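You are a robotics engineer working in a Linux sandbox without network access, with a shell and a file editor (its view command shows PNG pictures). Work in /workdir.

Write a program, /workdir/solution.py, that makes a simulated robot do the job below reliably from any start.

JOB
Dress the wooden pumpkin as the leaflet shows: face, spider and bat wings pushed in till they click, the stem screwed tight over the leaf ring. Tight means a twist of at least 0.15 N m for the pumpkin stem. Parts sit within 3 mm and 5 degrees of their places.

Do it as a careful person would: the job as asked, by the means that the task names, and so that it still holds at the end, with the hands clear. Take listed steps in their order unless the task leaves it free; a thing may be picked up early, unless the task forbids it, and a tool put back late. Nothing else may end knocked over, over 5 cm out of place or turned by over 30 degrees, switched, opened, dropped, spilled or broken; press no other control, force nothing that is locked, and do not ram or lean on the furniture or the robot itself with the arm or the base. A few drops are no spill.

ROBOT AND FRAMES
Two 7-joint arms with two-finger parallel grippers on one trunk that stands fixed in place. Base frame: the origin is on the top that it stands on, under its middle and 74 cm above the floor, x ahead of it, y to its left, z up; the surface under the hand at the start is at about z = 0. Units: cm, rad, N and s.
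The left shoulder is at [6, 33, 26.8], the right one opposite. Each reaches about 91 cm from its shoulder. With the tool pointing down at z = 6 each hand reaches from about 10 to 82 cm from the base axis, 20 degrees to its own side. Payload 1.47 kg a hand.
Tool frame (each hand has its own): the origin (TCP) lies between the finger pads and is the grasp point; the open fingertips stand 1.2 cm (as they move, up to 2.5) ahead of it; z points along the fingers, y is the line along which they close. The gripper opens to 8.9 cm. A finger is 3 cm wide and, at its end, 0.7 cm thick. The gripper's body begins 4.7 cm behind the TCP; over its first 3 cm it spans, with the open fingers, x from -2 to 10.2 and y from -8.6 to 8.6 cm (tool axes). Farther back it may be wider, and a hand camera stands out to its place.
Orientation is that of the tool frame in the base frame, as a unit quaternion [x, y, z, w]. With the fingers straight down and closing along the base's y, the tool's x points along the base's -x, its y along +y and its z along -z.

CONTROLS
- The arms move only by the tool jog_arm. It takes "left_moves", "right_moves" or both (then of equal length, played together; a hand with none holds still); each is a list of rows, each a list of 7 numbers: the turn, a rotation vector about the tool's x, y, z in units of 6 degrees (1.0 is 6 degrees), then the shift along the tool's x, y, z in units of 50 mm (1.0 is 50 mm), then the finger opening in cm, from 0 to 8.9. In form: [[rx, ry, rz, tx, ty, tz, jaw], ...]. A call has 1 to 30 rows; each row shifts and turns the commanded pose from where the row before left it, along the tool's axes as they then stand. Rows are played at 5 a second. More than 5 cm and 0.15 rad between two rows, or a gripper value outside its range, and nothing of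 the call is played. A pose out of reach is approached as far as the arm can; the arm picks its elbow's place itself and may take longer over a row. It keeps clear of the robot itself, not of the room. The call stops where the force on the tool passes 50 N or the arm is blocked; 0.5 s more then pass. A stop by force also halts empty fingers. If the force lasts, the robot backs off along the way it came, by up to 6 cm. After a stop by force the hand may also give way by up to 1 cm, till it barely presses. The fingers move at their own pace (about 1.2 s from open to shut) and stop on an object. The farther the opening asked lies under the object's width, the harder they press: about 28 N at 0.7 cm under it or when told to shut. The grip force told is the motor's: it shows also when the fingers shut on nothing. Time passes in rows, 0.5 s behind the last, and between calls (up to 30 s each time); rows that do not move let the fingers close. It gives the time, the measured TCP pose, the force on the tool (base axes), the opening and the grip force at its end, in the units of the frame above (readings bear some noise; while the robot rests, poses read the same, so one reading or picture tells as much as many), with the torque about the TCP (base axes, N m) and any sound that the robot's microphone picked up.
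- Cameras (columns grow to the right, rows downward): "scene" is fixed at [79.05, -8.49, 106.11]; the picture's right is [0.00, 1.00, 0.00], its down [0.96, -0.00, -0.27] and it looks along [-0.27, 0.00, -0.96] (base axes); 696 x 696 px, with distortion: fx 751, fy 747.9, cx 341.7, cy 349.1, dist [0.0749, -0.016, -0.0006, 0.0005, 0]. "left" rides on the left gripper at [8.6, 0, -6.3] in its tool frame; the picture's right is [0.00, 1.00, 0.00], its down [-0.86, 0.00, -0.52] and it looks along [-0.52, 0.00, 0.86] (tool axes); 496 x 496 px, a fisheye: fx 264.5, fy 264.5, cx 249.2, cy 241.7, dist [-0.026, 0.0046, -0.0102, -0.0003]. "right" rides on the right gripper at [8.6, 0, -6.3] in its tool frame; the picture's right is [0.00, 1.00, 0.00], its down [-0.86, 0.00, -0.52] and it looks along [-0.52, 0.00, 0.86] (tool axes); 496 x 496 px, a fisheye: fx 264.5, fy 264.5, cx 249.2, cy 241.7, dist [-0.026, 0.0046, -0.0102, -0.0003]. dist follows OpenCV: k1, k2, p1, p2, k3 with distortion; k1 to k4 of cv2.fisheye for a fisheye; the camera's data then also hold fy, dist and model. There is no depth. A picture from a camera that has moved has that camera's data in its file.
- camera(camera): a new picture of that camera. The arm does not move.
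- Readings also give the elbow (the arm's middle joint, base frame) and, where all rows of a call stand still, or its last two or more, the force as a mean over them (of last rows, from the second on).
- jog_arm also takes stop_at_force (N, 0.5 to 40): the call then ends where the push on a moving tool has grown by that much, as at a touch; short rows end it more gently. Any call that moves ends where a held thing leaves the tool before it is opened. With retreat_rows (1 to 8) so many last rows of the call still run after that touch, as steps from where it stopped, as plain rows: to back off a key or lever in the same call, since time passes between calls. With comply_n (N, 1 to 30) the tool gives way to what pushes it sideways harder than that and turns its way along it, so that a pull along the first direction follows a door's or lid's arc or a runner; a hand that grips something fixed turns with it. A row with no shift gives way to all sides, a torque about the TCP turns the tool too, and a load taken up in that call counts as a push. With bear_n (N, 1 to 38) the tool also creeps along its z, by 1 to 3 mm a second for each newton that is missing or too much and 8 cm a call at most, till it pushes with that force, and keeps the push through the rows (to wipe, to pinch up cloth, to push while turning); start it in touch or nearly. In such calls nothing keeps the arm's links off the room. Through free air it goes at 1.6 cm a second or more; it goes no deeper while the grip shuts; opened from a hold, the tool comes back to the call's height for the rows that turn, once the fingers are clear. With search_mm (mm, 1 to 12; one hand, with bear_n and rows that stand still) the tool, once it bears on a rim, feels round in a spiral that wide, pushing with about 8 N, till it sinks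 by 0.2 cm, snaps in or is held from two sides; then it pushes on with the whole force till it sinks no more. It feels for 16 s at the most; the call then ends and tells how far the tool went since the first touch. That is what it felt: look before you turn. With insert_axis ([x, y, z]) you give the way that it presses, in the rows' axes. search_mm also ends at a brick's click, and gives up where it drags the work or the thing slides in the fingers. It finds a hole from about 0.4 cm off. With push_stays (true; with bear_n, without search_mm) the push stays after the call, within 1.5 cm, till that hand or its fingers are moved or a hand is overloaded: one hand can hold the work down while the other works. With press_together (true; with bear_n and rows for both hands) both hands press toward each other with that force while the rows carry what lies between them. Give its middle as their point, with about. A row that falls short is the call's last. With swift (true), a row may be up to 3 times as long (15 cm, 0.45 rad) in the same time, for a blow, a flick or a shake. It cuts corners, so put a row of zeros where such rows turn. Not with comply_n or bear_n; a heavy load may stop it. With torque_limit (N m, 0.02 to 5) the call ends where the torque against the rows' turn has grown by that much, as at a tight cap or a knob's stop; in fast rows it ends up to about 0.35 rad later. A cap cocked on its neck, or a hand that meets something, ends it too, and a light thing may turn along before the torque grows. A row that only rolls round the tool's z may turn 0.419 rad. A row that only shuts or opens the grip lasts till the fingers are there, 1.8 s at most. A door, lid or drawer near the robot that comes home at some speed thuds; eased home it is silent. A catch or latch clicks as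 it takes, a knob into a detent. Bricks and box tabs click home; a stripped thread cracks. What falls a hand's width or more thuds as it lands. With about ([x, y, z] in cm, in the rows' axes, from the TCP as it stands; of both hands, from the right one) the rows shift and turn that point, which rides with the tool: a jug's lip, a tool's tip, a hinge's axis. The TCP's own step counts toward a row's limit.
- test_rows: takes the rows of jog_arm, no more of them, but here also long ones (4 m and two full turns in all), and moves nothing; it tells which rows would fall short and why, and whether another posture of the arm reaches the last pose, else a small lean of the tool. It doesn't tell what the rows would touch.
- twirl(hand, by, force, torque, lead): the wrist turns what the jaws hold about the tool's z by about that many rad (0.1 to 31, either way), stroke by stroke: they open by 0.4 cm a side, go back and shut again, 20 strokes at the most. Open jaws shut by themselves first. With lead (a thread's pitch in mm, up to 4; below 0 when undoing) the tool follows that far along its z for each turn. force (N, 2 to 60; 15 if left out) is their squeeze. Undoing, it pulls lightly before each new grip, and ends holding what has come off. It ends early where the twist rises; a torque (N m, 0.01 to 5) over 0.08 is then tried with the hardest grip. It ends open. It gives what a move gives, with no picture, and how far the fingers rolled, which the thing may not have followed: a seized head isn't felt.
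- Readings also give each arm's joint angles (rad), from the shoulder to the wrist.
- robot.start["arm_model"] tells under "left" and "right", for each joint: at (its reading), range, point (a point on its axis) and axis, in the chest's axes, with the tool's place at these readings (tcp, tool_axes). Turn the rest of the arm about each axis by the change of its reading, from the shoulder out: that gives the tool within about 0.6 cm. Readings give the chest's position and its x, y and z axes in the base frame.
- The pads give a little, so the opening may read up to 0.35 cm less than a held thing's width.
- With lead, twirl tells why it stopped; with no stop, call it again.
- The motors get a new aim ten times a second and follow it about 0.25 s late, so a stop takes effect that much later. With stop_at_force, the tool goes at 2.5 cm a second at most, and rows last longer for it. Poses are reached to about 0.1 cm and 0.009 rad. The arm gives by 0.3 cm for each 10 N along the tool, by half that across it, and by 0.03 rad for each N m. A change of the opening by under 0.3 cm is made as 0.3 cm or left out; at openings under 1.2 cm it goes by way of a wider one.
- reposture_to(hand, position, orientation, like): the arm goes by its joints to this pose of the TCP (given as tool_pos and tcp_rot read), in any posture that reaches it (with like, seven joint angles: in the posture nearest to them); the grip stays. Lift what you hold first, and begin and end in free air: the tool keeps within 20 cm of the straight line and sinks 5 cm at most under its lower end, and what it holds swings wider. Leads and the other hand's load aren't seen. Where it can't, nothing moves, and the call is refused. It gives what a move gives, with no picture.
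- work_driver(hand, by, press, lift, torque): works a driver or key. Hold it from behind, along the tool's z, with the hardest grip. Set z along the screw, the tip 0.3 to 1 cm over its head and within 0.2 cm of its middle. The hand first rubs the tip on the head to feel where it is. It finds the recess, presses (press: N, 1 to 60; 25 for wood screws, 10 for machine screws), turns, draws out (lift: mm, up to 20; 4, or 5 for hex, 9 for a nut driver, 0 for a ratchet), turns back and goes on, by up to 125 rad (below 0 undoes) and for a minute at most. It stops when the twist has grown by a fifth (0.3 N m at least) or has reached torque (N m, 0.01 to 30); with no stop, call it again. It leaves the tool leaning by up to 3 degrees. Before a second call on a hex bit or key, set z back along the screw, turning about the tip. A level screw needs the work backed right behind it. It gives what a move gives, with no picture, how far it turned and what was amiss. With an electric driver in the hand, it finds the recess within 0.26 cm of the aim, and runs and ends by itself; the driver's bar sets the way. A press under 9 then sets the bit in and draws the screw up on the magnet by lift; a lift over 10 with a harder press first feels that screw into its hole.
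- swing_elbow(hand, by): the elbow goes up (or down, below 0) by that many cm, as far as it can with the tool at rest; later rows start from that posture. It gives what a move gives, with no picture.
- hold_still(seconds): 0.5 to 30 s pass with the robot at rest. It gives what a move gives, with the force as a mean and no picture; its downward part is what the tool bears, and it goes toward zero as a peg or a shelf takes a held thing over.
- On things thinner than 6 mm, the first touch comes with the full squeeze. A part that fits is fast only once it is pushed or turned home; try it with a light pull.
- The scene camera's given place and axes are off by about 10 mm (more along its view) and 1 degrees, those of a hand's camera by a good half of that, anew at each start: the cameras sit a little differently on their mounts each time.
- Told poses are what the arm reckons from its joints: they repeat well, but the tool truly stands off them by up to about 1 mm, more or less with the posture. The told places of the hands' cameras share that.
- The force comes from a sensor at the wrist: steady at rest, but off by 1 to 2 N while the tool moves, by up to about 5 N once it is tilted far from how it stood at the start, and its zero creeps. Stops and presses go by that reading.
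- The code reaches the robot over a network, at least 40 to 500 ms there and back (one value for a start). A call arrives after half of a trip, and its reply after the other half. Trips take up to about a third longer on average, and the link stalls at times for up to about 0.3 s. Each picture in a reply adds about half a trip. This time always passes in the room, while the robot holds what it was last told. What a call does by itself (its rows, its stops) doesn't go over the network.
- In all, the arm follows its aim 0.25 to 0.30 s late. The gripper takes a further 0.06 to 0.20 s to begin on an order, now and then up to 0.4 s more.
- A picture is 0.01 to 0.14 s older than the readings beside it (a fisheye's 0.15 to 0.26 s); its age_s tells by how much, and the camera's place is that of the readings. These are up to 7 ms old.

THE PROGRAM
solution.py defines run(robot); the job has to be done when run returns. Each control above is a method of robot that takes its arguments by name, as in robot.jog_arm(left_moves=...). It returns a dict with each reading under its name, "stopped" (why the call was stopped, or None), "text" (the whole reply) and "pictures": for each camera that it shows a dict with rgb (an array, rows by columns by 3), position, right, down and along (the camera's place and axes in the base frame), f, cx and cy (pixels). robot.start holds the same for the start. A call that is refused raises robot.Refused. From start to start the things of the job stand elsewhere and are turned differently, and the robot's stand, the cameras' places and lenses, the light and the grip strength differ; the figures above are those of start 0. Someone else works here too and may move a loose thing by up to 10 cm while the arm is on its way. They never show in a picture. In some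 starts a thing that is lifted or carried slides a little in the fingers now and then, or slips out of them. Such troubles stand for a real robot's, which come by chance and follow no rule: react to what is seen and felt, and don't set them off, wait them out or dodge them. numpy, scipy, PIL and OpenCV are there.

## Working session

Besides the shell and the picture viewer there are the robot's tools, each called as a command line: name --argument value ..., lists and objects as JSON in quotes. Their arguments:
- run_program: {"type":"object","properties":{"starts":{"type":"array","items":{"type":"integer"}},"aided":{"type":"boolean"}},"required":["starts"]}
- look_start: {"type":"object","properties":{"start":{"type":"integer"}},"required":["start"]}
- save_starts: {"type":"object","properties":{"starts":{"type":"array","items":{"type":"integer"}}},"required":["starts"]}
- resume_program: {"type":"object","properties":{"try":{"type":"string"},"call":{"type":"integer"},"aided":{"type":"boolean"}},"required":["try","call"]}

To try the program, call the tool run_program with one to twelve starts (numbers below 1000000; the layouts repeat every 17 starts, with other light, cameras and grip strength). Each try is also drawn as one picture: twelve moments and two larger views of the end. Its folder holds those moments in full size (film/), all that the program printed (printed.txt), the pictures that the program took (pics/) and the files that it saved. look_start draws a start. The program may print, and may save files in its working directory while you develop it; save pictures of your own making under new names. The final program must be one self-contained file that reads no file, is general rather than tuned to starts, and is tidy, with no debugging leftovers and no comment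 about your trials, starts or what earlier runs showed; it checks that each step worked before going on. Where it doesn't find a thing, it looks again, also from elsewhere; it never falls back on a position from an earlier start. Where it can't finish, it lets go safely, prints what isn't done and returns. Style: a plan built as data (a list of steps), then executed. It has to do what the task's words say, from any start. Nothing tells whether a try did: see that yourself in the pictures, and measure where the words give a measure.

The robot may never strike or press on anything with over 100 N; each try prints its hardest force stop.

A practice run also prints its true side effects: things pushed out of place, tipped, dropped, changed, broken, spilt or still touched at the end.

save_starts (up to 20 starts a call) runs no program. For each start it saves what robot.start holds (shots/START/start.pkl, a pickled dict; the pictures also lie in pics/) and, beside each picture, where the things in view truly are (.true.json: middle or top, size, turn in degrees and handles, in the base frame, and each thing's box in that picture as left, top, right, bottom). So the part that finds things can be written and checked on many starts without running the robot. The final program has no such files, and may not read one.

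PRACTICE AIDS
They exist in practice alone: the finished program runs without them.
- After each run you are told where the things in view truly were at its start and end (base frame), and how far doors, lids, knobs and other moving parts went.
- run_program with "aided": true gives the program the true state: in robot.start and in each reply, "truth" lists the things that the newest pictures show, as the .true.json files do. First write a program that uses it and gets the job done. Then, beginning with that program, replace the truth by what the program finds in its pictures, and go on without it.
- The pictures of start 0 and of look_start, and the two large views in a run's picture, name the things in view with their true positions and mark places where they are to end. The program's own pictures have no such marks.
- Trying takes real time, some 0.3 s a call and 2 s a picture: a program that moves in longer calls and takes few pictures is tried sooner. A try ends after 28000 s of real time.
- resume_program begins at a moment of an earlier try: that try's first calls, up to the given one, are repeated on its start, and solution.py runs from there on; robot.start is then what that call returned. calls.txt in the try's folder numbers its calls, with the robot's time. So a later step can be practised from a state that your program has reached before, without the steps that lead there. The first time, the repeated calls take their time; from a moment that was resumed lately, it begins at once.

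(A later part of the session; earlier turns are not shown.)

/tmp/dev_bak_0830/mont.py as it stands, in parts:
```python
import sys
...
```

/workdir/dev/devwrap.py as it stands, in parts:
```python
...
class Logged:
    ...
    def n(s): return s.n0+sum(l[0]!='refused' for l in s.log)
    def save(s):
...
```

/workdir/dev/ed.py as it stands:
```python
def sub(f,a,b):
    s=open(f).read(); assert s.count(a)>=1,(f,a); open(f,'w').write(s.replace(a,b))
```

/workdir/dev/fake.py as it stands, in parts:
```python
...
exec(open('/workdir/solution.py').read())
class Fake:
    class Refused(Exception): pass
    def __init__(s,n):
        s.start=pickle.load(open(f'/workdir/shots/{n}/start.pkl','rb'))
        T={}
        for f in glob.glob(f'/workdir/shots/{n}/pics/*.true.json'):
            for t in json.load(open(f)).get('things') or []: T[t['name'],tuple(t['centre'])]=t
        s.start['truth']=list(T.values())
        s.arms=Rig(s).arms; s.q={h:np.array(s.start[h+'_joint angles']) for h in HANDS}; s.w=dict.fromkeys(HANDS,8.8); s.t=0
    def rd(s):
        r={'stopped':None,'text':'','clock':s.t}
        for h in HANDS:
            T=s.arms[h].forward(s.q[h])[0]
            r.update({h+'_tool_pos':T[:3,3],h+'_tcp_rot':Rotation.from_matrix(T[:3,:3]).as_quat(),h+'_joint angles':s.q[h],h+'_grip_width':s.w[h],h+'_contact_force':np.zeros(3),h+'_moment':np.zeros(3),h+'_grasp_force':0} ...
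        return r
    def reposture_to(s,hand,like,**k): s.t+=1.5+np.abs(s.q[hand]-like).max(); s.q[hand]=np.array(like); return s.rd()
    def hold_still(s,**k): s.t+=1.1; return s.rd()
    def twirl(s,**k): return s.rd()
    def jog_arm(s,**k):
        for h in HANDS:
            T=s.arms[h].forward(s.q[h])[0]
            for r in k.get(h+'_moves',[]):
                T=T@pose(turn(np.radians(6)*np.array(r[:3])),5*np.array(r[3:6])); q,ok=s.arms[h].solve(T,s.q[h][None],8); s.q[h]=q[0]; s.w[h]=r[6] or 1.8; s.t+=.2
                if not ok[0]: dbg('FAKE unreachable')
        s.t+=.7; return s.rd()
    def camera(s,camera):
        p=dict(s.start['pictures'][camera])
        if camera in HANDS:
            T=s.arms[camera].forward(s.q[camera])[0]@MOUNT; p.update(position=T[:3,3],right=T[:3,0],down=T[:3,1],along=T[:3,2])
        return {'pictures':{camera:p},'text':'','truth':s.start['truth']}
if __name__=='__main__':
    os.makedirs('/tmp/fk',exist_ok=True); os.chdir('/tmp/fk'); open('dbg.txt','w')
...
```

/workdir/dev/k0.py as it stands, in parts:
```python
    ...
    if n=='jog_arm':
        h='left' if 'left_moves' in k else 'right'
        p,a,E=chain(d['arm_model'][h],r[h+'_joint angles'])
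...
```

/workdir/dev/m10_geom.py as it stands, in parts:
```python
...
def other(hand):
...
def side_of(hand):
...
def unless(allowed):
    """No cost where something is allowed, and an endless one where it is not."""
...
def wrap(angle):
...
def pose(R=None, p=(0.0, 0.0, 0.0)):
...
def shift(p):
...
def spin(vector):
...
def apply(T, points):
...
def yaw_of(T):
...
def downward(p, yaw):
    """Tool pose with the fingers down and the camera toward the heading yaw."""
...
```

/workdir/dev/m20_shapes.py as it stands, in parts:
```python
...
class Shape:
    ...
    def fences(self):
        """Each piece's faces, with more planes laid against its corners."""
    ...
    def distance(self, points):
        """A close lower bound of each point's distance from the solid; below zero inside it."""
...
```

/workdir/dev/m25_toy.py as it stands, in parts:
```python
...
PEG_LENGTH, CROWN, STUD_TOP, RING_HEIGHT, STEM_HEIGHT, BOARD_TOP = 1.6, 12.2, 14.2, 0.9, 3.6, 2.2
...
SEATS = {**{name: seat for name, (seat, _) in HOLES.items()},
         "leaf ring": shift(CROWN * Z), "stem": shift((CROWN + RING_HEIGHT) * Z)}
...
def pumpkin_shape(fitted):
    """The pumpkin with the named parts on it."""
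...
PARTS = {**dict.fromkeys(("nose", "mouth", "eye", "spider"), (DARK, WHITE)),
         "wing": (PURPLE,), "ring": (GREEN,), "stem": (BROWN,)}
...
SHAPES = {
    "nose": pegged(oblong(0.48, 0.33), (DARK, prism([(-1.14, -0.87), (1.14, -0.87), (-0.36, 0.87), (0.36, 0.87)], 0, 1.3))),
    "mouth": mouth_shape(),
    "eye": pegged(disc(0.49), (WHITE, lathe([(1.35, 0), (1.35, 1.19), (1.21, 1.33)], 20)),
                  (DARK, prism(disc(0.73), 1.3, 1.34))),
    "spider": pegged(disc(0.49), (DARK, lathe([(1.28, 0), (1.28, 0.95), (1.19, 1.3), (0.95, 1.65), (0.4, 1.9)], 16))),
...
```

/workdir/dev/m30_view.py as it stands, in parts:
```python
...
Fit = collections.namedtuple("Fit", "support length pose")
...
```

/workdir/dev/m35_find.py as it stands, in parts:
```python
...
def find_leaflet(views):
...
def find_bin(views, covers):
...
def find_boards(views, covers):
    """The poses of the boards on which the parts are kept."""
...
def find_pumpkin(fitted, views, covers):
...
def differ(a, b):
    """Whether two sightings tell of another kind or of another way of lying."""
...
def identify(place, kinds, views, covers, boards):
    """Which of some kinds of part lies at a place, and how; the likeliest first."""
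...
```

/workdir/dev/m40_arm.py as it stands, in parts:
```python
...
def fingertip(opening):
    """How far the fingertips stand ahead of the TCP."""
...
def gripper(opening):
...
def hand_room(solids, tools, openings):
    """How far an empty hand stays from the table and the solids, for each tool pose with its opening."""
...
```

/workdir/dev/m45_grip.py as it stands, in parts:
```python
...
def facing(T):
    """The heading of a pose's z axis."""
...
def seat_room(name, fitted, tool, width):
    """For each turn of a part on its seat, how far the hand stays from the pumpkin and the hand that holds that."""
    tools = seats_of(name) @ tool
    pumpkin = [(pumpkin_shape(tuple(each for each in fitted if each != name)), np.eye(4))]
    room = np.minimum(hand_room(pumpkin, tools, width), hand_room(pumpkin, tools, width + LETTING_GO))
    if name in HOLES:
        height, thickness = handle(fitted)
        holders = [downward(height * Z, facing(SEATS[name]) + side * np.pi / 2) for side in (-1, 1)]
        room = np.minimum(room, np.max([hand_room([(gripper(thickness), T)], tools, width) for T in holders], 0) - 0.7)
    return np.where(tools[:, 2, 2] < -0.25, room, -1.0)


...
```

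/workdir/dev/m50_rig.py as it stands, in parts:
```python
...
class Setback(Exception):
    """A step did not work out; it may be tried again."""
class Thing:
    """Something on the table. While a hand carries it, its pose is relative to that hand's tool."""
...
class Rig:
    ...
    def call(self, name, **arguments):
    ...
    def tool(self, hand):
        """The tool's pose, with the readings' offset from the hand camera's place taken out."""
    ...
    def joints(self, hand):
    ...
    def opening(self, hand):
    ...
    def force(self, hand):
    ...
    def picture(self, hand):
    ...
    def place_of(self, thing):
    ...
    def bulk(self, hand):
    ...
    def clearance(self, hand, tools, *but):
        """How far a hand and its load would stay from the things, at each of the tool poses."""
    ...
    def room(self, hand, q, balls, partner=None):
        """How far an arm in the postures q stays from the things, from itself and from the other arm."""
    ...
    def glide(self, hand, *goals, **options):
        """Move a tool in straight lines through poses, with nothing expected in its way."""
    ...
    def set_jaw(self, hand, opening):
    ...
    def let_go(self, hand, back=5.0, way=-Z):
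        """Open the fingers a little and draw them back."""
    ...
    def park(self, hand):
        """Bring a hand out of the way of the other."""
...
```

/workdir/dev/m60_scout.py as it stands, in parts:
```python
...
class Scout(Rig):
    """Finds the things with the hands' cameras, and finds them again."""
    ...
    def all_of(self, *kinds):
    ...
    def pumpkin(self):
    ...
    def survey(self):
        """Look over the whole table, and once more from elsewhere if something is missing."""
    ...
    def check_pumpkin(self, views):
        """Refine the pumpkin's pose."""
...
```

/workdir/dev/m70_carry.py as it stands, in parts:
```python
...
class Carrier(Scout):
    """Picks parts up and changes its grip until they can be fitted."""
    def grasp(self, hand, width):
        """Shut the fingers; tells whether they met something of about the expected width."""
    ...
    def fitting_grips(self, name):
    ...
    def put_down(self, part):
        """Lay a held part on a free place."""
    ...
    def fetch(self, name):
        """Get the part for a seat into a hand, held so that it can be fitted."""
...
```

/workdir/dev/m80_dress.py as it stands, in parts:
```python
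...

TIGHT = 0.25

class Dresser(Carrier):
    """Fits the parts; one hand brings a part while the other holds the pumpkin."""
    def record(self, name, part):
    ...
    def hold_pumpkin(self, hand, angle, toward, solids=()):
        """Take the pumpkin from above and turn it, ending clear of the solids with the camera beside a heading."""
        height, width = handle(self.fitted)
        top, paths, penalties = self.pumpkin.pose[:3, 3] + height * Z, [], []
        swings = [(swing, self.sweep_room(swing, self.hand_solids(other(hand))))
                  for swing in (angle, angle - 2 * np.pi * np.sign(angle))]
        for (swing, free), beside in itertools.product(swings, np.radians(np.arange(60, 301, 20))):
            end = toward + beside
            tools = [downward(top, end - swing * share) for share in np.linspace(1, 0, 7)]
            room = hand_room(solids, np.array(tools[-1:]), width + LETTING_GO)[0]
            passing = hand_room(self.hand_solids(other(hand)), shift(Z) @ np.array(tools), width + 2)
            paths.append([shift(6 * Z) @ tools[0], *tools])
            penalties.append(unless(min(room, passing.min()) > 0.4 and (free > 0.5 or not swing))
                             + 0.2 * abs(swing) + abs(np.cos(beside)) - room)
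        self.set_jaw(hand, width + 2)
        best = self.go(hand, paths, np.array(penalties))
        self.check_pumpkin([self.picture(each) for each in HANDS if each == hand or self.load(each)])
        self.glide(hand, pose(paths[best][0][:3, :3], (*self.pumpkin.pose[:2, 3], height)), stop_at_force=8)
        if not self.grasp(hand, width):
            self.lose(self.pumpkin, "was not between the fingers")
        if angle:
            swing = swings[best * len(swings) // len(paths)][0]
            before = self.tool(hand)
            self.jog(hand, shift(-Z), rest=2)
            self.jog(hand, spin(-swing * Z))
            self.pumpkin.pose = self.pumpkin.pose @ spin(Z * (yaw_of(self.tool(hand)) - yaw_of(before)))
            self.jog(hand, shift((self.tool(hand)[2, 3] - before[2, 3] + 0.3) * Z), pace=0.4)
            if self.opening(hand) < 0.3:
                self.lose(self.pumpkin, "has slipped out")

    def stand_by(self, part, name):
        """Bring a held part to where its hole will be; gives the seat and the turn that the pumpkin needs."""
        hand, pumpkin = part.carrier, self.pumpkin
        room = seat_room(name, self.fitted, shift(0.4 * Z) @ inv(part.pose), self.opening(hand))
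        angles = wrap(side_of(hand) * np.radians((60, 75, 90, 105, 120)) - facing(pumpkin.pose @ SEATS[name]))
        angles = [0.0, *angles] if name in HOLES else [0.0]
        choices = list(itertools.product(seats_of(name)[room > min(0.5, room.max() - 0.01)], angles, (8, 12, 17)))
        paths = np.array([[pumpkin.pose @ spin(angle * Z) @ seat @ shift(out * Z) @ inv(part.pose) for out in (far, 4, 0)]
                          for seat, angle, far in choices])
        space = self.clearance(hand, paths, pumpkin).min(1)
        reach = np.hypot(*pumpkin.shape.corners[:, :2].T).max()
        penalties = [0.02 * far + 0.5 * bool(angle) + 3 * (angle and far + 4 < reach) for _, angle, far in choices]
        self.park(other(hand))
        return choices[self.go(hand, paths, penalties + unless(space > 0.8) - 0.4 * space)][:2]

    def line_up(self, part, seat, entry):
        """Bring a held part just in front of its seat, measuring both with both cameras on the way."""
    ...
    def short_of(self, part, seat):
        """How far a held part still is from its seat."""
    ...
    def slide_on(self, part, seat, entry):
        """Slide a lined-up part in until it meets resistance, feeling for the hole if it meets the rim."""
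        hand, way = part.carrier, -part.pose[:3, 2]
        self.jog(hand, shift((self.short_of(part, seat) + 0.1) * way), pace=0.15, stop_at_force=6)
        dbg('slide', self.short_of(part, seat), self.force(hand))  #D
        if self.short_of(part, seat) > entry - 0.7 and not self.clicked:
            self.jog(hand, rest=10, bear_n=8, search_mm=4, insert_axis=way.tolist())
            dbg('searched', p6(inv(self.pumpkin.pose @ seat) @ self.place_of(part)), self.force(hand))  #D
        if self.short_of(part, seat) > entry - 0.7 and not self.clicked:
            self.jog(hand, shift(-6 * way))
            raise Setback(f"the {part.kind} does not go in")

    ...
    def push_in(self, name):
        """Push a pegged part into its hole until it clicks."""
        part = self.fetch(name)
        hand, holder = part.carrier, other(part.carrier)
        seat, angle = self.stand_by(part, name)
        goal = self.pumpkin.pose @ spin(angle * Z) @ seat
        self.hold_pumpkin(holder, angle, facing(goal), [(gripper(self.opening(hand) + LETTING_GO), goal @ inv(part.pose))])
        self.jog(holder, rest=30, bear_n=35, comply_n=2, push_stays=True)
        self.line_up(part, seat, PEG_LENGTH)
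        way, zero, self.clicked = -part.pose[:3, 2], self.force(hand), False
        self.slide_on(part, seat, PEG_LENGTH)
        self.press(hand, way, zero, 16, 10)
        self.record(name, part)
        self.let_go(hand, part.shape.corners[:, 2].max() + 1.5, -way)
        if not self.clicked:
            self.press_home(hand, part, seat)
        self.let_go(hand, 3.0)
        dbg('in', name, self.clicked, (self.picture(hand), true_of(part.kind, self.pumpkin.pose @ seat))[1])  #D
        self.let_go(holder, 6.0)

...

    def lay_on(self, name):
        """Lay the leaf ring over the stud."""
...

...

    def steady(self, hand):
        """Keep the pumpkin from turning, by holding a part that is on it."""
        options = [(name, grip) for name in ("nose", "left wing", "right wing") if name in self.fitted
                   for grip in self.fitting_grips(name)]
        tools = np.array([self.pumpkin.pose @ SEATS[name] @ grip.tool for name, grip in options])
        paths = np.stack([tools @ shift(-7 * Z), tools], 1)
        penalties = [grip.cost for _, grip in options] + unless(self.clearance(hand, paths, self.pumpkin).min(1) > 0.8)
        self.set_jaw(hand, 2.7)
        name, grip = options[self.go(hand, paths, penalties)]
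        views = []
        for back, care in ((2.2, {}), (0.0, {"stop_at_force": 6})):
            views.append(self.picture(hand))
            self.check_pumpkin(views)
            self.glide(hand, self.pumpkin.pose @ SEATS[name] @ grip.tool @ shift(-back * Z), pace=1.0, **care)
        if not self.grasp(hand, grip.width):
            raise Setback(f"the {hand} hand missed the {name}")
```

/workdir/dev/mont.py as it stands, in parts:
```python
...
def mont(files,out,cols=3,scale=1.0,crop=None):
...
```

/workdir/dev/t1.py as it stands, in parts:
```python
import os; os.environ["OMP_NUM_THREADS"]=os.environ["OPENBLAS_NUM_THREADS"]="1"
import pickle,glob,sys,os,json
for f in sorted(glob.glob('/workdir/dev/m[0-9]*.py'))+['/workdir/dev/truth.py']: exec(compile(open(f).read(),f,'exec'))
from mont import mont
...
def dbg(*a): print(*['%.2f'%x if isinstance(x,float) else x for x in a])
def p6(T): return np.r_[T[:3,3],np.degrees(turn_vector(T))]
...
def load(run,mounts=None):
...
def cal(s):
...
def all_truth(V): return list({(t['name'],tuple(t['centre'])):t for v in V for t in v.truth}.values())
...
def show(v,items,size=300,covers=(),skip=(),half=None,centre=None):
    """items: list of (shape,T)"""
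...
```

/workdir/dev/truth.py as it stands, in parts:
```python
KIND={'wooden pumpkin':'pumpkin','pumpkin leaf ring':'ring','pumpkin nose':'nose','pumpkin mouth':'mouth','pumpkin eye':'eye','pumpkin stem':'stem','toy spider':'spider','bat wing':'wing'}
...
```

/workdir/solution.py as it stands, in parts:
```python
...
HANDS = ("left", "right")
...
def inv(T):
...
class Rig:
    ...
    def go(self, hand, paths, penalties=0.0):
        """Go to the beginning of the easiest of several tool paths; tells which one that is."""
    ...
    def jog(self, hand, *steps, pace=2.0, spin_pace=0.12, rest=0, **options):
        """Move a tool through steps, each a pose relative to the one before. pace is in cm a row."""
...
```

```bash
cd /workdir/dev; python - <<'E'
from ed import sub
f='m80_dress.py'
s=open(f).read()
s=s[:s.index('    def lay_on(self, name):')]+'''    def steady(self, hand):
        """Keep the pumpkin from turning, by holding a part that is on it."""
        off, name = min((abs(wrap(facing(self.pumpkin.pose @ SEATS[name]) - side_of(hand) * np.pi / 2)), name)
                        for name in ("nose", "left wing", "right wing") if name in self.fitted)
        self.stand_aside(other(hand))
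        if off > 0.6:
            toward = side_of(hand) * np.pi / 2
            self.hold_pumpkin(hand, wrap(toward - facing(self.pumpkin.pose @ SEATS[name])), toward)
            self.let_go(hand, 6.0)
        options, views = self.fitting_grips(name), []
        tools = self.pumpkin.pose @ SEATS[name] @ options.tool
        paths = np.stack([tools @ shift(-7 * Z), tools], 1)
        self.set_jaw(hand, options.width[0] + LETTING_GO)
        grip = options[self.go(hand, paths, options.cost + unless(self.clearance(hand, paths, self.pumpkin).min(1) > 0.8))]
        for back, care in ((2.2, {}), (0.0, {"stop_at_force": 6})):
            views.append(self.picture(hand))
            self.check_pumpkin(views)
            self.glide(hand, self.pumpkin.pose @ SEATS[name] @ grip.tool @ shift(-back * Z), pace=1.0, **care)
        if not self.grasp(hand, grip.width):
            raise Setback(f"the {hand} hand missed the {name}")

    def bring_over_stud(self, name, roll=0.0):
        """Fetch the ring or the stem and line it up over the stud; gives the part and its seat."""
        part = self.fetch(name)
        self.steady(other(part.carrier))
        seat = self.stand_by(part, name, roll)[0]
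        self.line_up(part, seat, STUD_TOP - seat[2, 3])
        return part, seat

    def lay_on(self, name):
        """Lay the leaf ring over the stud."""
        part, seat = self.bring_over_stud(name)
        self.slide_on(part, seat, STUD_TOP - CROWN)
        self.record(name, part)
        for hand in (part.carrier, other(part.carrier)):
            self.let_go(hand)

    def start_thread(self, name):
        """Set the stem on the stud and turn it until its thread holds against a light pull."""
        part, seat = self.bring_over_stud(name, FIRST_TURN)
        hand, way, zero = part.carrier, -part.pose[:3, 2], self.force(part.carrier)
        self.jog(hand, shift(way), pace=0.15, stop_at_force=4)
        dbg('touch', self.short_of(part, seat), self.force(hand) - zero)  #D
        self.jog(hand, rest=10, bear_n=6, search_mm=3, insert_axis=way.tolist())
        dbg('searched', p6(inv(self.pumpkin.pose @ seat) @ self.place_of(part)), self.force(hand) - zero)  #D
        self.jog(hand, spin(FIRST_TURN * way), spin_pace=0.14, bear_n=5, about=part.pose[:3, 3].tolist())
        dbg('turned', self.short_of(part, seat), self.force(hand) - zero)  #D
        for _ in range(7):
            self.jog(hand, shift(-0.12 * way), rest=2)
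            dbg('pull', self.short_of(part, seat), self.force(hand) - zero)  #D
            if (zero - self.force(hand))[2] > 3.5:
                self.jog(hand, shift(0.12 * way))
                self.record(name, part)
                self.let_go(hand, 3.0)
                return
        raise Setback("the stem's thread has not caught")

    def tighten(self, name):
        """Screw the stem down until it takes more than the twist that counts as tight."""
        if not self.all_of("pumpkin"):
            self.survey()
        hand = max(HANDS, key=self.jaw.get)
        if self.jaw[other(hand)]:
            self.steady(other(hand))
        top = apply(self.pumpkin.pose @ SEATS[name], (2.0 + fingertip(2.5)) * Z)
        paths = [[downward(top + up * Z, yaw + roll) for up, roll in ((4, 0), (0, 0), (0, 1), (0, 0), (0, -1))]
                 for yaw in np.arange(8) * np.pi / 4]
        self.set_jaw(hand, 4.0)
        self.glide(hand, paths[self.go(hand, paths)][1], stop_at_force=8)
        for _ in range(5):
            stop = self.call("twirl", hand=hand, by=2 * np.pi, force=15, torque=TIGHT, lead=PITCH)["stopped"]
            self.jaw[hand] = self.opening(hand)
            if stop and "torque asked" in stop:
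                for each in (hand, other(hand)):
                    self.let_go(each)
                dbg('tight', (self.picture(hand), true_of('stem'), true_of('ring'), true_of('wooden'))[1:])  #D
                return
        raise Setback("the stem does not get tight")

    def recover(self):
        """After a setback: let go of all but a part that is still held, and draw back."""
        self.call("hold_still", seconds=1.5)
        for hand in sorted(HANDS, key=lambda each: bool(self.load(each))):
            if self.load(hand) and self.opening(hand) < 0.3:
                self.things.remove(self.load(hand))
            back = 5.0 * (self.room(hand, self.joints(hand), self.bulk(hand))[0] < 2.0)
            if self.load(hand):
                self.jog(hand, shift(-back * Z), pace=1.0)
            else:
                self.let_go(hand, back)

    def attempt(self, action, *arguments, tries=6):
        """Do something, beginning it anew after each setback; tells whether it worked."""
        for _ in range(tries):
            try:
                action(self, *arguments)
                return True
            except (Setback, self.robot.Refused) as setback:
                print(f"Setback: {setback}.")
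                dbg('SETBACK', setback)  #D
                self.recover()
        return False
'''
open(f,'w').write(s)
sub(f,'TIGHT = 0.25','TIGHT, PITCH, FIRST_TURN = 0.25, 3.0, 4.0')
sub(f,'''    def stand_by(self, part, name):
        """Bring a held part to where its hole will be; gives the seat and the turn that the pumpkin needs."""''',
'''    def stand_aside(self, hand):
        """Make room over the pumpkin; a hand that holds a part stays low."""
        if not self.load(hand):
            self.park(hand)
            return
        tools = np.array([downward((48, self.pumpkin.pose[1, 3] + 30 * side_of(hand), z), side_of(hand) * yaw)
                          for z in (12, 16, 20) for yaw in np.arange(5) * np.pi / 4])
        self.go(hand, tools[:, None], unless(self.clearance(hand, tools) > 1.5) + 0.05 * tools[:, 2, 3])

    def stand_by(self, part, name, roll=0.0):
        """Bring a held part before where its seat will be; gives the seat and the turn that the pumpkin needs."""''')
sub(f,'''        paths = np.array([[pumpkin.pose @ spin(angle * Z) @ seat @ shift(out * Z) @ inv(part.pose) for out in (far, 4, 0)]
                          for seat, angle, far in choices])
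''','''        last = [shift(4 * Z)] + [spin(-a * Z) for a in np.linspace(0, roll, 1 + int(1.5 * roll))]
        paths = np.array([pumpkin.pose @ spin(angle * Z) @ seat @ [shift(far * Z), *last] @ inv(part.pose)
                          for seat, angle, far in choices])
''')
sub(f,'''        self.park(other(hand))
        return choices''','''        return choices''')
sub(f,'''        seat, angle = self.stand_by(part, name)
''','''        self.park(holder)
        seat, angle = self.stand_by(part, name)
''')
sub(f,'''        way, zero, self.clicked = -part.pose[:3, 2], self.force(hand), False
''','''        way, zero = -part.pose[:3, 2], self.force(hand)
''')
sub(f,'''        hand, way = part.carrier, -part.pose[:3, 2]
        self.jog(hand, shift((self.short''','''        hand, way, self.clicked = part.carrier, -part.pose[:3, 2], False
        self.jog(hand, shift((self.short''')
E
cat > m90_run.py <<'E'
# ---------------------------------------------------------------- the plan

Step = collections.namedtuple("Step", "action seat words")

PLAN = [
    Step(Dresser.push_in, "nose", "push the nose in"),
    Step(Dresser.push_in, "mouth", "push the mouth in"),
    Step(Dresser.push_in, "left eye", "push the first eye in"),
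    Step(Dresser.push_in, "right eye", "push the second eye in"),
    Step(Dresser.lay_on, "leaf ring", "lay the leaf ring over the stud"),
    Step(Dresser.start_thread, "stem", "set the stem on its thread"),
    Step(Dresser.tighten, "stem", "screw the stem tight"),
    Step(Dresser.push_in, "spider", "push the spider in"),
    Step(Dresser.push_in, "left wing", "push the first wing in"),
    Step(Dresser.push_in, "right wing", "push the second wing in"),
    Step(Dresser.tighten, "stem", "make sure that the stem is still tight after serving as a handle"),
]


def run(robot):
    dresser = Dresser(robot)
    left_to_do = list(PLAN)
    while left_to_do and dresser.attempt(left_to_do[0].action, left_to_do[0].seat):
        print(f"Done: {left_to_do.pop(0).words}.")
    for hand in HANDS:
        if dresser.load(hand):
            dresser.attempt(Dresser.put_down, dresser.load(hand), tries=1)
        dresser.attempt(Dresser.park, hand, tries=3)
    for step in left_to_do:
        print(f"Not done: {step.words}.")
E
cat > dev9.py <<'E'
MID={'nose':(0,0,-.1),'mouth':(0,0,-.1),'eye':(0,0,-.1),'spider':(0,0,.15),'ring':(0,0,.45),'stem':(0,0,1.8),'wing':(0,.4,2.7)}
def true_of(name,T=None):
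    ts=[t for t in ROBOT.truth or [] if t['name'].endswith(name) or t['name'].startswith(name)]
    if not ts: return ''
    if T is None: t=ts[0]; return 'TRUE %s %s %s'%(t['centre'],t['yaw'],t['tilt'])
    c=apply(T,MID[name]); t=min(ts,key=lambda t:np.linalg.norm(c-t['centre']))
    return 'ERR %s tilt %d/%d yaw %d/%d'%(c-t['centre'],round(np.degrees(np.arccos(np.clip(T[2,2],-1,1)))),t['tilt'],round(np.degrees(yaw_of(T))),t['yaw'])
_run=run; _attempt=Dresser.attempt; _print=print
RESUME=None
def print(*a):
    if not a[0].startswith('Done'): _print(*a)
def state_of(d): return dict(things=[(t.kind,t.pose,t.carrier) for t in d.things],fitted=d.fitted,jaw=dict(d.jaw),mount=dict(d.mount),sightings={h:list(d.sightings[h]) for h in HANDS},arm_model=ROBOT.start['arm_model'])
STATES={}; NSTEP=0
def attempt(self,action,*a,**k):
    global NSTEP,RESUME
    if RESUME:
        s=RESUME; RESUME=None; self.fitted=s['fitted']; self.jaw=s['jaw']; self.mount=s['mount']; self.sightings=s['sightings']; self.things=[]
        for kind,T,c in s['things']:
            t=Thing(kind,pumpkin_shape(self.fitted) if kind=='pumpkin' else SHAPES[kind],T); t.carrier=c; self.things.append(t)
    dbg('=====',NSTEP,action.__name__,*a,'t %.0f'%self.reading['clock'],'real %.0f'%(time.time()-ROBOT.t0))
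    STATES[ROBOT.n()]=dict(state_of(self),step=NSTEP); pickle.dump(STATES,open('states.pkl','wb')); NSTEP+=1
    return _attempt(self,action,*a,**k)
Dresser.attempt=attempt
def resume(folder,call):
    global RESUME,NSTEP,N0
    STATES.update({k:v for k,v in pickle.load(open(f'/workdir/runs/{folder}/states.pkl','rb')).items() if k<=call})
    RESUME=STATES[call]; NSTEP=RESUME['step']; N0=call; del PLAN[:NSTEP]
N0=0
def run(robot):
    global ROBOT
    ROBOT=robot=Logged(robot); robot.n0=N0
    if RESUME: robot.start['arm_model']=RESUME['arm_model']
    try: _run(robot)
    except Exception: dbg(traceback.format_exc()); _print(traceback.format_exc()[-700:])
    finally: robot.save()
E
cat > a32.py <<'E'
from t1 import *
L={}
for s in range(17,34):
    V=cal(s); TT=all_truth(V); S=V[:8]
    lf=find_leaflet(S); cov=[(SHAPES['leaflet'],lf)]; b=find_bin(S,cov); cov.append((SHAPES['bin'],b)); P=find_pumpkin((),S,cov); cov.append((pumpkin_shape(()),P)); B=find_boards(S,cov)
    L[s]=[('leaflet',lf),('bin',b),('pumpkin',P)]+[('board',w) for w in B]; o=[]
    t=[t for t in TT if 'wooden' in t['name']][0]; o.append(np.r_[P[:3,3]-t['centre']+7.1*Z,np.degrees(wrap(yaw_of(P)-np.radians(t['yaw'])))])
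    for t in TT:
        k=KIND.get(t['name'])
        if k in PARTS:
            c=np.array(t['centre']); W=sorted(V[8:],key=lambda v:np.linalg.norm(v.tool[:2,3]-c[:2]))[:2] if PARTS[k]==PARTS['eye'] else V
            R=identify(c,[a for a in PARTS if PARTS[a]==PARTS[k]],W,cov+[(SHAPES['board'],b) for b in B],B); r=R[0]
            tilt=np.degrees(np.arccos(np.clip(r.pose[2,2],-1,1))); rival=max([e.merit for e in R if differ(e,r)],default=0)
            if r.kind!=k or abs(tilt-t['tilt'])>6 or rival>.7*r.merit or r.support<.55: o.append('%s>%s %d/%d m%.2f/%.2f s%.2f'%(k,r.kind,tilt,t['tilt'],r.merit,rival,r.support))
            L[s].append((k,r.pose))
    print(s,len(L[s]),*o,flush=True)
pickle.dump(L,open('layouts.pkl','wb'))
E
python a32.py
```

```text
Traceback (most recent call last):
  File "/workdir/dev/a32.py", line 12, in <module>
    R=identify(c,[a for a in PARTS if PARTS[a]==PARTS[k]],W,cov+[(SHAPES['board'],b) for b in B],B); r=R[0]
  File "/workdir/dev/m35_find.py", line 176, in identify
    for poses in lying_poses(kind, place, boards):
                 ~~~~~~~~~~~^^^^^^^^^^^^^^^^^^^^^
  File "/workdir/dev/m35_find.py", line 133, in lying_poses
    outside = beside_boards(place, boards)
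  File "/workdir/dev/m35_find.py", line 30, in beside_boards
    return np.min([np.full(flat.shape[:-1], 9.0)] + [SHAPES["board"].distance(apply(inv(T), flat)) for T in boards], 0)
                                                     ~~~~~~~~~~~~~~~~~~~~~~~~^^^^^^^^^^^^^^^^^^^^^
  File "/workdir/dev/m20_shapes.py", line 73, in distance
    return np.concatenate([np.maximum.reduceat(some @ self.fences[:3] + self.fences[3], starts, axis=-1).min(-1)
           ~~~~~~~~~~~~~~^^^^^^^^^^^^^^^^^^^^^^^^^^^^^^^^^^^^^^^^^^^^^^^^^^^^^^^^^^^^^^^^^^^^^^^^^^^^^^^^^^^^^^^
ValueError: zero-dimensional arrays cannot be concatenated
```

```bash
cd /workdir/dev; cat > fake2.py <<'E'
"""planning dry run with perfect vision: python fake2.py START..."""
import os; os.environ["OMP_NUM_THREADS"]=os.environ["OPENBLAS_NUM_THREADS"]="1"
import sys,glob
for f in sorted(glob.glob('/workdir/dev/m[0-9]*.py'))+['/workdir/dev/devwrap.py','/workdir/dev/dev9.py']: exec(compile(open(f).read(),f,'exec'))
src=open('/workdir/dev/fake.py').read(); import json; exec(src[src.index('class Fake'):src.index("if __name__")])
LAY=pickle.load(open('/workdir/dev/layouts.pkl','rb'))
def fit_outline(shape,guess,*a,**k): return Fit(.9,200,guess)
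def spider_turn(T,*a): return .5,T
def true_of(*a): return ''
def survey(self):
    for h in HANDS: self.park(h)
    if self.all_of('unseen'): self.things=[Thing(k,pumpkin_shape(()) if k=='pumpkin' else SHAPES[k],T) for k,T in LAY[N]]
Scout.survey=survey
_loc=Scout.locate
def locate(self,part):
    global identify
    identify=lambda *a:[Sighting(1,part.kind,part.pose,.9)]
    return _loc(self,part)
Scout.locate=locate
_jog=Fake.jog_arm
def jog_arm(s,**k):
    w=dict(s.w); r=_jog(s,**k)
    for h in HANDS:
        if h+'_moves' in k and k[h+'_moves'][-1][6]==0: s.w[h]=w[h]
    r=s.rd(); r['text']='heard: snap' if k.get('stop_at_force')==6 and len(k.get('left_moves',k.get('right_moves')))>8 else ''
    if 'about' in k: s.pull=2
    if getattr(s,'pull',0):
        s.pull-=1
        for h in HANDS: r[h+'_contact_force']=-5*Z
    return r
Fake.jog_arm=jog_arm
Fake.twirl=lambda s,**k: dict(s.rd(),stopped='torque asked')
def grasp(self,h,w): self.jaw[h]=0.; ROBOT.r.w[h]=w; self.jog(h,rest=1); return True
Carrier.grasp=grasp
if __name__=='__main__':
  for N in map(int,sys.argv[1:]):
    os.makedirs(f'/tmp/fk/{N}',exist_ok=True); os.chdir(f'/tmp/fk/{N}'); open('dbg.txt','w'); NSTEP=0
    _print('---',N); run(Fake(N%17))
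    t=open('dbg.txt').read(); _print('unreachable',t.count('unreachable'),'picks',t.count('] pick'),'meet',t.count('] meeting'),flush=True)
E
timeout 500 python fake2.py 19; grep -v "load \|pumpkin \|follow\|identify\|press\|slide\|heard" /tmp/fk/19/dbg.txt | cut -c1-200
```

```text
Traceback (most recent call last):
  File "/workdir/dev/fake2.py", line 6, in <module>
    LAY=pickle.load(open('/workdir/dev/layouts.pkl','rb'))
                    ~~~~^^^^^^^^^^^^^^^^^^^^^^^^^^^^^^^^^
FileNotFoundError: [Errno 2] No such file or directory: '/workdir/dev/layouts.pkl'
grep: /tmp/fk/19/dbg.txt: No such file or directory
```

```bash
cd /workdir/dev; python - <<'E'
from ed import sub
sub('m20_shapes.py','''        return np.concatenate([np.maximum.reduceat(some @ self.fences[:3] + self.fences[3], starts, axis=-1).min(-1)
                               for some in np.array_split(points, len(points) // 500 + 1)])
''','''        found = [np.maximum.reduceat(some @ self.fences[:3] + self.fences[3], starts, axis=1).min(1)
                 for some in np.array_split(points.reshape(-1, 3), points.size // 1500 + 1)]
        return np.concatenate(found).reshape(points.shape[:-1])
''')
E
python a32.py; timeout 300 python fake2.py 19; grep -v "load \|pumpkin \|follow\|identify\|press\|slide\|heard" /tmp/fk/19/dbg.txt | cut -c1-200
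```

```text
17 14 [ 0.18  0.05 -0.08  0.52]
18 14 [ 0.05 -0.   -0.1   0.58] eye>eye 89/64 m0.08/0.00 s0.37
19 14 [ 0.04  0.14  0.07 -0.71]
20 14 [ 0.    0.18 -0.04  0.07]
21 14 [-0.05 -0.03  0.08  0.8 ] spider>spider 103/90 m0.40/0.31 s0.49
22 14 [ 0.09 -0.09  0.06 -0.21]
23 14 [0.07 0.   0.04 0.52]
24 14 [-0.12 -0.11  0.05  0.74] spider>spider 103/90 m1.41/0.29 s0.54
25 14 [ 0.06 -0.07 -0.07 -0.19]
26 14 [ 0.07 -0.14 -0.03  0.75]
27 14 [-0.01  0.02  0.05  0.53]
28 14 [-0.06 -0.06 -0.18 -0.42] spider>spider 103/90 m1.01/0.16 s0.56
29 14 [ 0.05  0.14 -0.07  0.13] spider>spider 103/90 m1.12/0.05 s0.51
30 14 [-0.15  0.07 -0.07 -0.12] spider>spider 89/90 m0.90/0.00 s0.47
31 14 [-0.07  0.18  0.01 -0.03]
32 14 [ 0.01 -0.32 -0.16  0.35]
33 14 [-0.14  0.06 -0.01  0.09] nose>nose 90/90 m1.81/1.34 s0.84
--- 19
real 0 s, in calls 0 s, pictures 0Traceback (most recent call last):
  File "/workdir/dev/dev9.py", line 33, in run
    try: _run(robot)
         ~~~~^^^^^^^
  File "/workdir/dev/m90_run.py", line 23, in run
    while left_to_do and dresser.attempt(left_to_do[0].action, left_to_do[0].seat):
                         ~~~~~~~~~~~~~~~^^^^^^^^^^^^^^^^^^^^^^^^^^^^^^^^^^^^^^^^^^
  File "/workdir/dev/dev9.py", line 20, in attempt
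    dbg('=====',NSTEP,action.__name__,*a,'t %.0f'%self.reading['clock'],'real %.0f'%(time.time()-ROBOT.t0))
    ~~~^^^^^^^^^^^^^^^^^^^^^^^^^^^^^^^^^^^^^^^^^^^^^^^^^^^^^^^^^^^^^^^^^^^^^^^^^^^^^^^^^^^^^^^^^^^^^^^^^^^^
  File "/workdir/dev/devwrap.py", line 25, in dbg
    with open('dbg.txt','a') as f: print('[%d]'%(ROBOT.n() if ROBOT else 0),*[('%.2f'%x if isinstance(x,float) else x) for x in a],file=f)
                                   ~~~~~^^^^^^^^^^^^^^^^^^^^^^^^^^^^^^^^^^^^^^^^^^^^^^^^^^^^^^^^^^^^^^^^^^^^^^^^^^^^^^^^^^^^^^^^^^^^^^^^^^
TypeError: print() got an unexpected keyword argument 'file'

During handling of the above exception, another exception occurred:

Traceback (most recent call last):
  File "/workdir/dev/fake2.py", line 38, in <module>
    _print('---',N); run(Fake(N%17))
                     ~~~^^^^^^^^^^^^
  File "/workdir/dev/dev9.py", line 34, in run
    except Exception: dbg(traceback.format_exc()); _print(traceback.format_exc()[-700:])
                      ~~~^^^^^^^^^^^^^^^^^^^^^^^^
  File "/workdir/dev/devwrap.py", line 25, in dbg
    with open('dbg.txt','a') as f: print('[%d]'%(ROBOT.n() if ROBOT else 0),*[('%.2f'%x if isinstance(x,float) else x) for x in a],file=f)
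                                   ~~~~~^^^^^^^^^^^^^^^^^^^^^^^^^^^^^^^^^^^^^^^^^^^^^^^^^^^^^^^^^^^^^^^^^^^^^^^^^^^^^^^^^^^^^^^^^^^^^^^^^^
TypeError: print() got an unexpected keyword argument 'file'
```

```bash
cd /workdir/dev; python - <<'E'
from ed import sub
sub('dev9.py','''def print(*a):
    if not a[0].startswith('Done'): _print(*a)''','''def print(*a,**k):
    if not a[0].startswith('Done'): _print(*a,**k)''')
E
timeout 300 python fake2.py 19; grep -v "load \|pumpkin \|follow\|identify\|press\|slide\|heard" /tmp/fk/19/dbg.txt | cut -c1-200
```

```text
--- 19
Setback: the left arm cannot get there.
Setback: the left arm cannot get there.
Setback: the left arm cannot get there.
Setback: the left arm cannot get there.
Setback: the left arm cannot get there.
Setback: the left arm cannot get there.
Not done: push the first wing in.
Not done: push the second wing in.
Not done: make sure that the stem is still tight after serving as a handle.
real 52 s, in calls 1 s, pictures 121
unreachable 16 picks 8 meet 2
[0] ===== 0 push_in nose t 0 real 0
[7] ways nose 10 0.3 0 99.0 13 7.1
[7] pick right 0.49 0.32 fit True pass False 1.74 3.14 [ 0.  0. -1.] lean 0 
[42] in nose True 
[44] ===== 1 push_in mouth t 58 real 5
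[50] ways mouth 4 -0.1 0 99.0 23 6.6
[50] pick left 0.79 -0.15 fit True pass False 5.54 6.94 [ 0. -0. -1.] lean 0 
[86] in mouth True 
[88] ===== 2 push_in left eye t 117 real 10
[95] ways eye 0 99.0 40 2.2 40 7.7
[95] pick right 3.12 2.23 fit False pass True 0.98 2.38 [-0. -0.  1.] lean 0 
[106] meeting 2.24 [47.  0. 21.] [ 0. -1.  0.] [-0.  1. -0.]
[146] in left eye True 
[148] ===== 3 push_in right eye t 189 real 20
[154] ways eye 40 0.8 0 99.0 40 8.3
[154] pick right 0.87 0.79 fit True pass False 2.66 4.06 [ 0. -0. -1.] lean 0 
[189] in right eye True 
[191] ===== 4 lay_on leaf ring t 244 real 26
[197] ways ring 40 1.6 0 99.0 40 10.1
[197] pick left 1.57 1.55 fit True pass False 5.64 7.04 [ 0.  0. -1.] lean 0 
[229] ===== 5 start_thread stem t 286 real 32
[235] ways stem 40 -0.2 0 99.0 40 6.5
[235] pick left -0.20 -0.21 fit True pass False 2.50 3.90 [ 0. -0. -1.] lean 1 
[262] touch 0.45 [0. 0. 0.]
[263] searched [-0.   -0.    0.45 -0.    0.    0.  ] [0. 0. 0.]
[263] FAKE unreachable
[263] FAKE unreachable
[263] FAKE unreachable
[263] FAKE unreachable
[263] FAKE unreachable
[263] FAKE unreachable
[263] FAKE unreachable
[263] FAKE unreachable
[263] FAKE unreachable
[263] FAKE unreachable
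[263] FAKE unreachable
[263] FAKE unreachable
[263] FAKE unreachable
[263] FAKE unreachable
[264] turned 0.45 [-0. -0. -5.]
[265] pull 0.57 [-0. -0. -5.]
[267] FAKE unreachable
[267] FAKE unreachable
[268] ===== 6 tighten stem t 333 real 39
[277] tight ('', '', '')
[277] ===== 7 push_in spider t 344 real 39
[284] ways spider 0 99.0 10 3.5 38 9.0
[284] pick right 3.72 3.46 fit False pass True 0.98 2.38 [-1.  0.  0.] lean 1 
[293] meeting 2.32 [47. 14. 15.] [ 0.   -0.92 -0.39] [-0.    0.39 -0.92]
[333] in spider True 
[335] ===== 8 push_in left wing t 411 real 47
[341] ways wing 5 -0.5 0 99.0 14 6.1
[341] pick left -0.45 -0.46 fit True pass False 1.20 2.60 [ 0. -0. -1.] lean 1 
[350] SETBACK the left arm cannot get there
[354] SETBACK the left arm cannot get there
[358] SETBACK the left arm cannot get there
[362] SETBACK the left arm cannot get there
[366] SETBACK the left arm cannot get there
[370] SETBACK the left arm cannot get there
[373] ===== 9 put_down <__main__.Thing object at 0x7fb36dfe1cd0> t 447 real 52
[378] ===== 10 park left t 458 real 52
[380] ===== 11 park right t 462 real 52
```

```bash
cd /workdir/dev; python - <<'E'
from ed import sub
f='m80_dress.py'
sub(f,'self.jog(hand, spin(-swing * Z))','self.jog(hand, *[spin(-swing / 3 * Z)] * 3)')
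sub(f,'self.jog(hand, spin(FIRST_TURN * way), spin_pace','self.jog(hand, *[spin(FIRST_TURN / 3 * way)] * 3, spin_pace')
sub(f,'''        for _ in range(tries):
            try:
                action''','''        for done in range(tries):
            try:
                for part in [thing for thing in self.things if thing.carrier and done % 3 == 2]:
                    self.put_down(part)
                action''')
sub(f,'''beginning it anew after each setback; tells''','''beginning anew after each setback, now and then with a fresh grip; tells''')
sub(f,'tries=6','tries=8')
sub('m45_grip.py','''        room = np.minimum(room, np.max([hand_room([(gripper(thickness), T)], tools, width) for T in holders], 0) - 0.7)
''','''        beside = np.max([hand_room([(gripper(thickness), T)], tools, width) for T in holders], 0)
        over_boards = hand_room([], shift(-BOARD_TOP * Z) @ tools, width)
        room = np.min([room, beside - 0.7, over_boards - 0.7], 0)
''')
sub('dev9.py',"action.__name__,*a,","action.__name__,*[x for x in a if isinstance(x,str)],")
E
(timeout 570 python fake2.py 17 18 19 20 21 22 23 > o1.txt 2>&1 &) ; timeout 570 python fake2.py 25 26 27 28 29 30 31 > o2.txt 2>&1; cat o1.txt o2.txt | grep -v "Not done" | uniq -c
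```

```text
      1 --- 17
      8 Setback: no good grip on the eye was had.
      1 real 164 s, in calls 3 s, pictures 249
      1 unreachable 0 picks 43 meet 1
      1 --- 18
      8 Setback: no good grip on the eye was had.
      1 real 171 s, in calls 3 s, pictures 270
      1 unreachable 0 picks 43 meet 4
      1 --- 19
      1 real 56 s, in calls 1 s, pictures 142
      1 unreachable 0 picks 9 meet 2
      1 --- 20
      1 real 59 s, in calls 2 s, pictures 151
      1 unreachable 0 picks 9 meet 3
      1 --- 21
      2 Setback: the right arm cannot get there.
      1 real 61 s, in calls 2 s, pictures 155
      1 unreachable 0 picks 10 meet 3
      1 --- 25
      8 Setback: the left arm cannot get there.
      1 real 21 s, in calls 0 s, pictures 42
      1 unreachable 0 picks 10 meet 1
      1 --- 26
      1 real 70 s, in calls 2 s, pictures 166
      1 unreachable 0 picks 11 meet 4
      1 --- 27
      1 real 63 s, in calls 2 s, pictures 163
      1 unreachable 0 picks 9 meet 5
      1 --- 28
      9 Setback: no good grip on the eye was had.
      1 real 188 s, in calls 3 s, pictures 286
      1 unreachable 0 picks 49 meet 2
      1 --- 29
      8 Setback: the fingers have no room round the nose.
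      1 real 10 s, in calls 0 s, pictures 16
      1 unreachable 0 picks 0 meet 0
      1 --- 30
      8 Setback: no good grip on the eye was had.
      1 real 164 s, in calls 3 s, pictures 249
      1 unreachable 0 picks 43 meet 1
```

```bash
cd /workdir/dev; for s in 17 18 21 25 26 28 29 30; do echo "-- $s"; grep "===\|ways\|pick\|meeting\|SETB" /tmp/fk/$s/dbg.txt | head -17 | tail -14| cut -c1-120 | grep -B3 -A3 "False pass False\|SETB\|0 99.0 0 99.0" | head -9; done
```

```text
-- 17
[44] ===== 1 push_in mouth t 56 real 5
[50] ways mouth 0 99.0 0 99.0 9 6.6
[50] pick right 7.27 6.58 fit False pass False 2.93 4.33 [-0.26 -0.97  0.  ] lean 13 
[60] meeting 1.10 [47. 14. 15.] [ 0.   -0.92 -0.39] [ 0.26  0.38 -0.89]
[104] ===== 2 push_in left eye t 136 real 13
[110] ways eye 40 0.8 0 99.0 40 7.6
[110] pick left 0.94 0.79 fit True pass False 2.66 4.06 [ 0. -0. -1.] lean 0 
[144] ===== 3 push_in right eye t 183 real 19
[150] ways eye 0 99.0 0 99.0 10 7.8
-- 18
[16] meeting 1.48 [47. 14. 21.] [ 0.   -0.92 -0.39] [-0.    0.39 -0.92]
[60] ===== 1 push_in mouth t 71 real 7
[66] ways mouth 0 99.0 0 99.0 26 6.8
[66] pick left 6.90 6.77 fit False pass False 5.54 6.94 [ 0.   -0.97 -0.26] lean 15 
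[75] meeting 0.63 [47. 14. 15.] [ 0.    0.7  -0.72] [-0.07 -0.87 -0.49]
[91] meeting 1.28 [47.  0. 21.] [ 0. -1.  0.] [-0.    0.97 -0.26]
[134] ===== 2 push_in left eye t 156 real 17
--
[140] pick left 3.15 2.96 fit False pass True 0.98 2.38 [-0.97 -0.26  0.  ] lean 6 
-- 21
-- 25
[25] pick right 1.87 1.81 fit False pass True 0.96 2.36 [ 0. -1.  0.] lean 0 
[34] meeting 1.43 [47. 14. 21.] [ 0.   -0.92 -0.39] [-0.    0.39 -0.92]
[78] ===== 1 push_in mouth t 95 real 10
[86] ways mouth 0 99.0 0 99.0 2 7.6
[86] pick left inf 7.58 fit False pass False 5.54 6.94 [ 0.   -0.71 -0.71] lean 16 
[87] SETBACK the left arm cannot get there
[96] ways mouth 0 99.0 0 99.0 2 7.6
[96] pick left inf 7.58 fit False pass False 5.54 6.94 [ 0.   -0.71 -0.71] lean 16 
[97] SETBACK the left arm cannot get there
-- 26
-- 28
[86] ways mouth 4 -0.2 0 99.0 25 6.6
[86] pick left 0.93 0.86 fit True pass False 5.54 6.94 [ 0.   -0.26 -0.97] lean 15 
[121] ===== 2 push_in left eye t 147 real 15
[127] ways eye 0 99.0 0 99.0 24 7.8
[127] pick left 7.93 7.80 fit False pass False 2.66 4.06 [-0.84 -0.22 -0.5 ] lean 5 
[145] ways eye 0 99.0 0 99.0 18 7.8
[145] pick left 8.00 7.80 fit False pass False 2.66 4.06 [-0.84 -0.22 -0.5 ] lean 5 
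[163] ways eye 0 99.0 0 99.0 18 7.8
[163] pick left 7.98 7.80 fit False pass False 2.66 4.06 [-0.84 -0.22 -0.5 ] lean 5 
-- 29
[14] ways nose 0 99.0 0 99.0 0 99.0
[14] SETBACK the fingers have no room round the nose
[21] ways nose 0 99.0 0 99.0 0 99.0
[21] SETBACK the fingers have no room round the nose
[28] ways nose 0 99.0 0 99.0 0 99.0
[28] SETBACK the fingers have no room round the nose
[35] ways nose 0 99.0 0 99.0 0 99.0
[35] SETBACK the fingers have no room round the nose
[42] ways nose 0 99.0 0 99.0 0 99.0
-- 30
[94] pick right 2.24 2.23 fit False pass True 0.98 2.38 [-0. -0.  1.] lean 0 
[103] meeting 2.22 [47.  0. 21.] [ 0. -1.  0.] [-0.  1.  0.]
[145] ===== 3 push_in right eye t 179 real 18
[152] ways eye 0 99.0 0 99.0 11 7.8
[152] pick right 8.18 7.87 fit False pass False 2.66 4.06 [-0.68 -0.18 -0.71] lean 18 
[173] ways eye 0 99.0 0 99.0 26 7.8
[173] pick right 7.94 7.80 fit False pass False 2.66 4.06 [-0.84 -0.22 -0.5 ] lean 5 
[191] ways eye 0 99.0 0 99.0 26 7.8
[191] pick right 7.90 7.80 fit False pass False 2.66 4.06 [-0.84 -0.22 -0.5 ] lean 5 
```

```bash
cd /workdir/dev; cat > a33.py <<'E'
from t1 import *
L=pickle.load(open('layouts.pkl','rb')); ims=[]
for s,k,i in [eval(a) for a in sys.argv[1:]]:
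    V=cal(s); T=[T for kk,T in L[s] if kk==k][i]; c=T[:3,3]
    for v in sorted(V[8:],key=lambda v:np.linalg.norm(v.tool[:2,3]-c[:2]))[:2]: ims.append(show(v,[(SHAPES[k],T)],320,half=110))
    print(s,k,c,T[:3,2],T[:3,1],[(kk,round(float((SHAPES.get(kk) or pumpkin_shape(())).distance(apply(inv(U)@T,SHAPES[k].corners)).min()),2)) for kk,U in L[s] if U is not T and np.linalg.norm(U[:3,3]-c)<26 and kk not in PARTS])
mont(ims,'../v/a.png',4)
E
python a33.py "29,'nose',0" "25,'mouth',0" "29,'mouth',0" "17,'mouth',0" "17,'eye',0" "17,'eye',1"
```

```text
29 nose [ 62.31 -33.84   0.94] [ 0.29 -0.96  0.  ] [0. 0. 1.] [('board', 0.13)]
25 mouth [48.42 36.27  1.04] [-0.05 -0.88  0.47] [-0.    0.47  0.88] [('bin', 1.36), ('board', 1.44)]
29 mouth [43.94 40.07  1.2 ] [ 0.33 -0.94 -0.01] [0.09 0.02 1.  ] [('bin', 0.7), ('board', -0.26)]
17 mouth [29.77 20.86  1.19] [ 1.   -0.07 -0.01] [ 0.01 -0.03  1.  ] [('board', 7.62)]
17 eye [ 36.47 -24.31   0.95] [-0.88 -0.03  0.47] [0.04 0.99 0.14] [('leaflet', 2.21), ('board', 0.42)]
17 eye [65.19 12.08  1.69] [0. 0. 1.] [ 0.64  0.77 -0.  ] [('pumpkin', 10.57), ('board', 0.1)]
```

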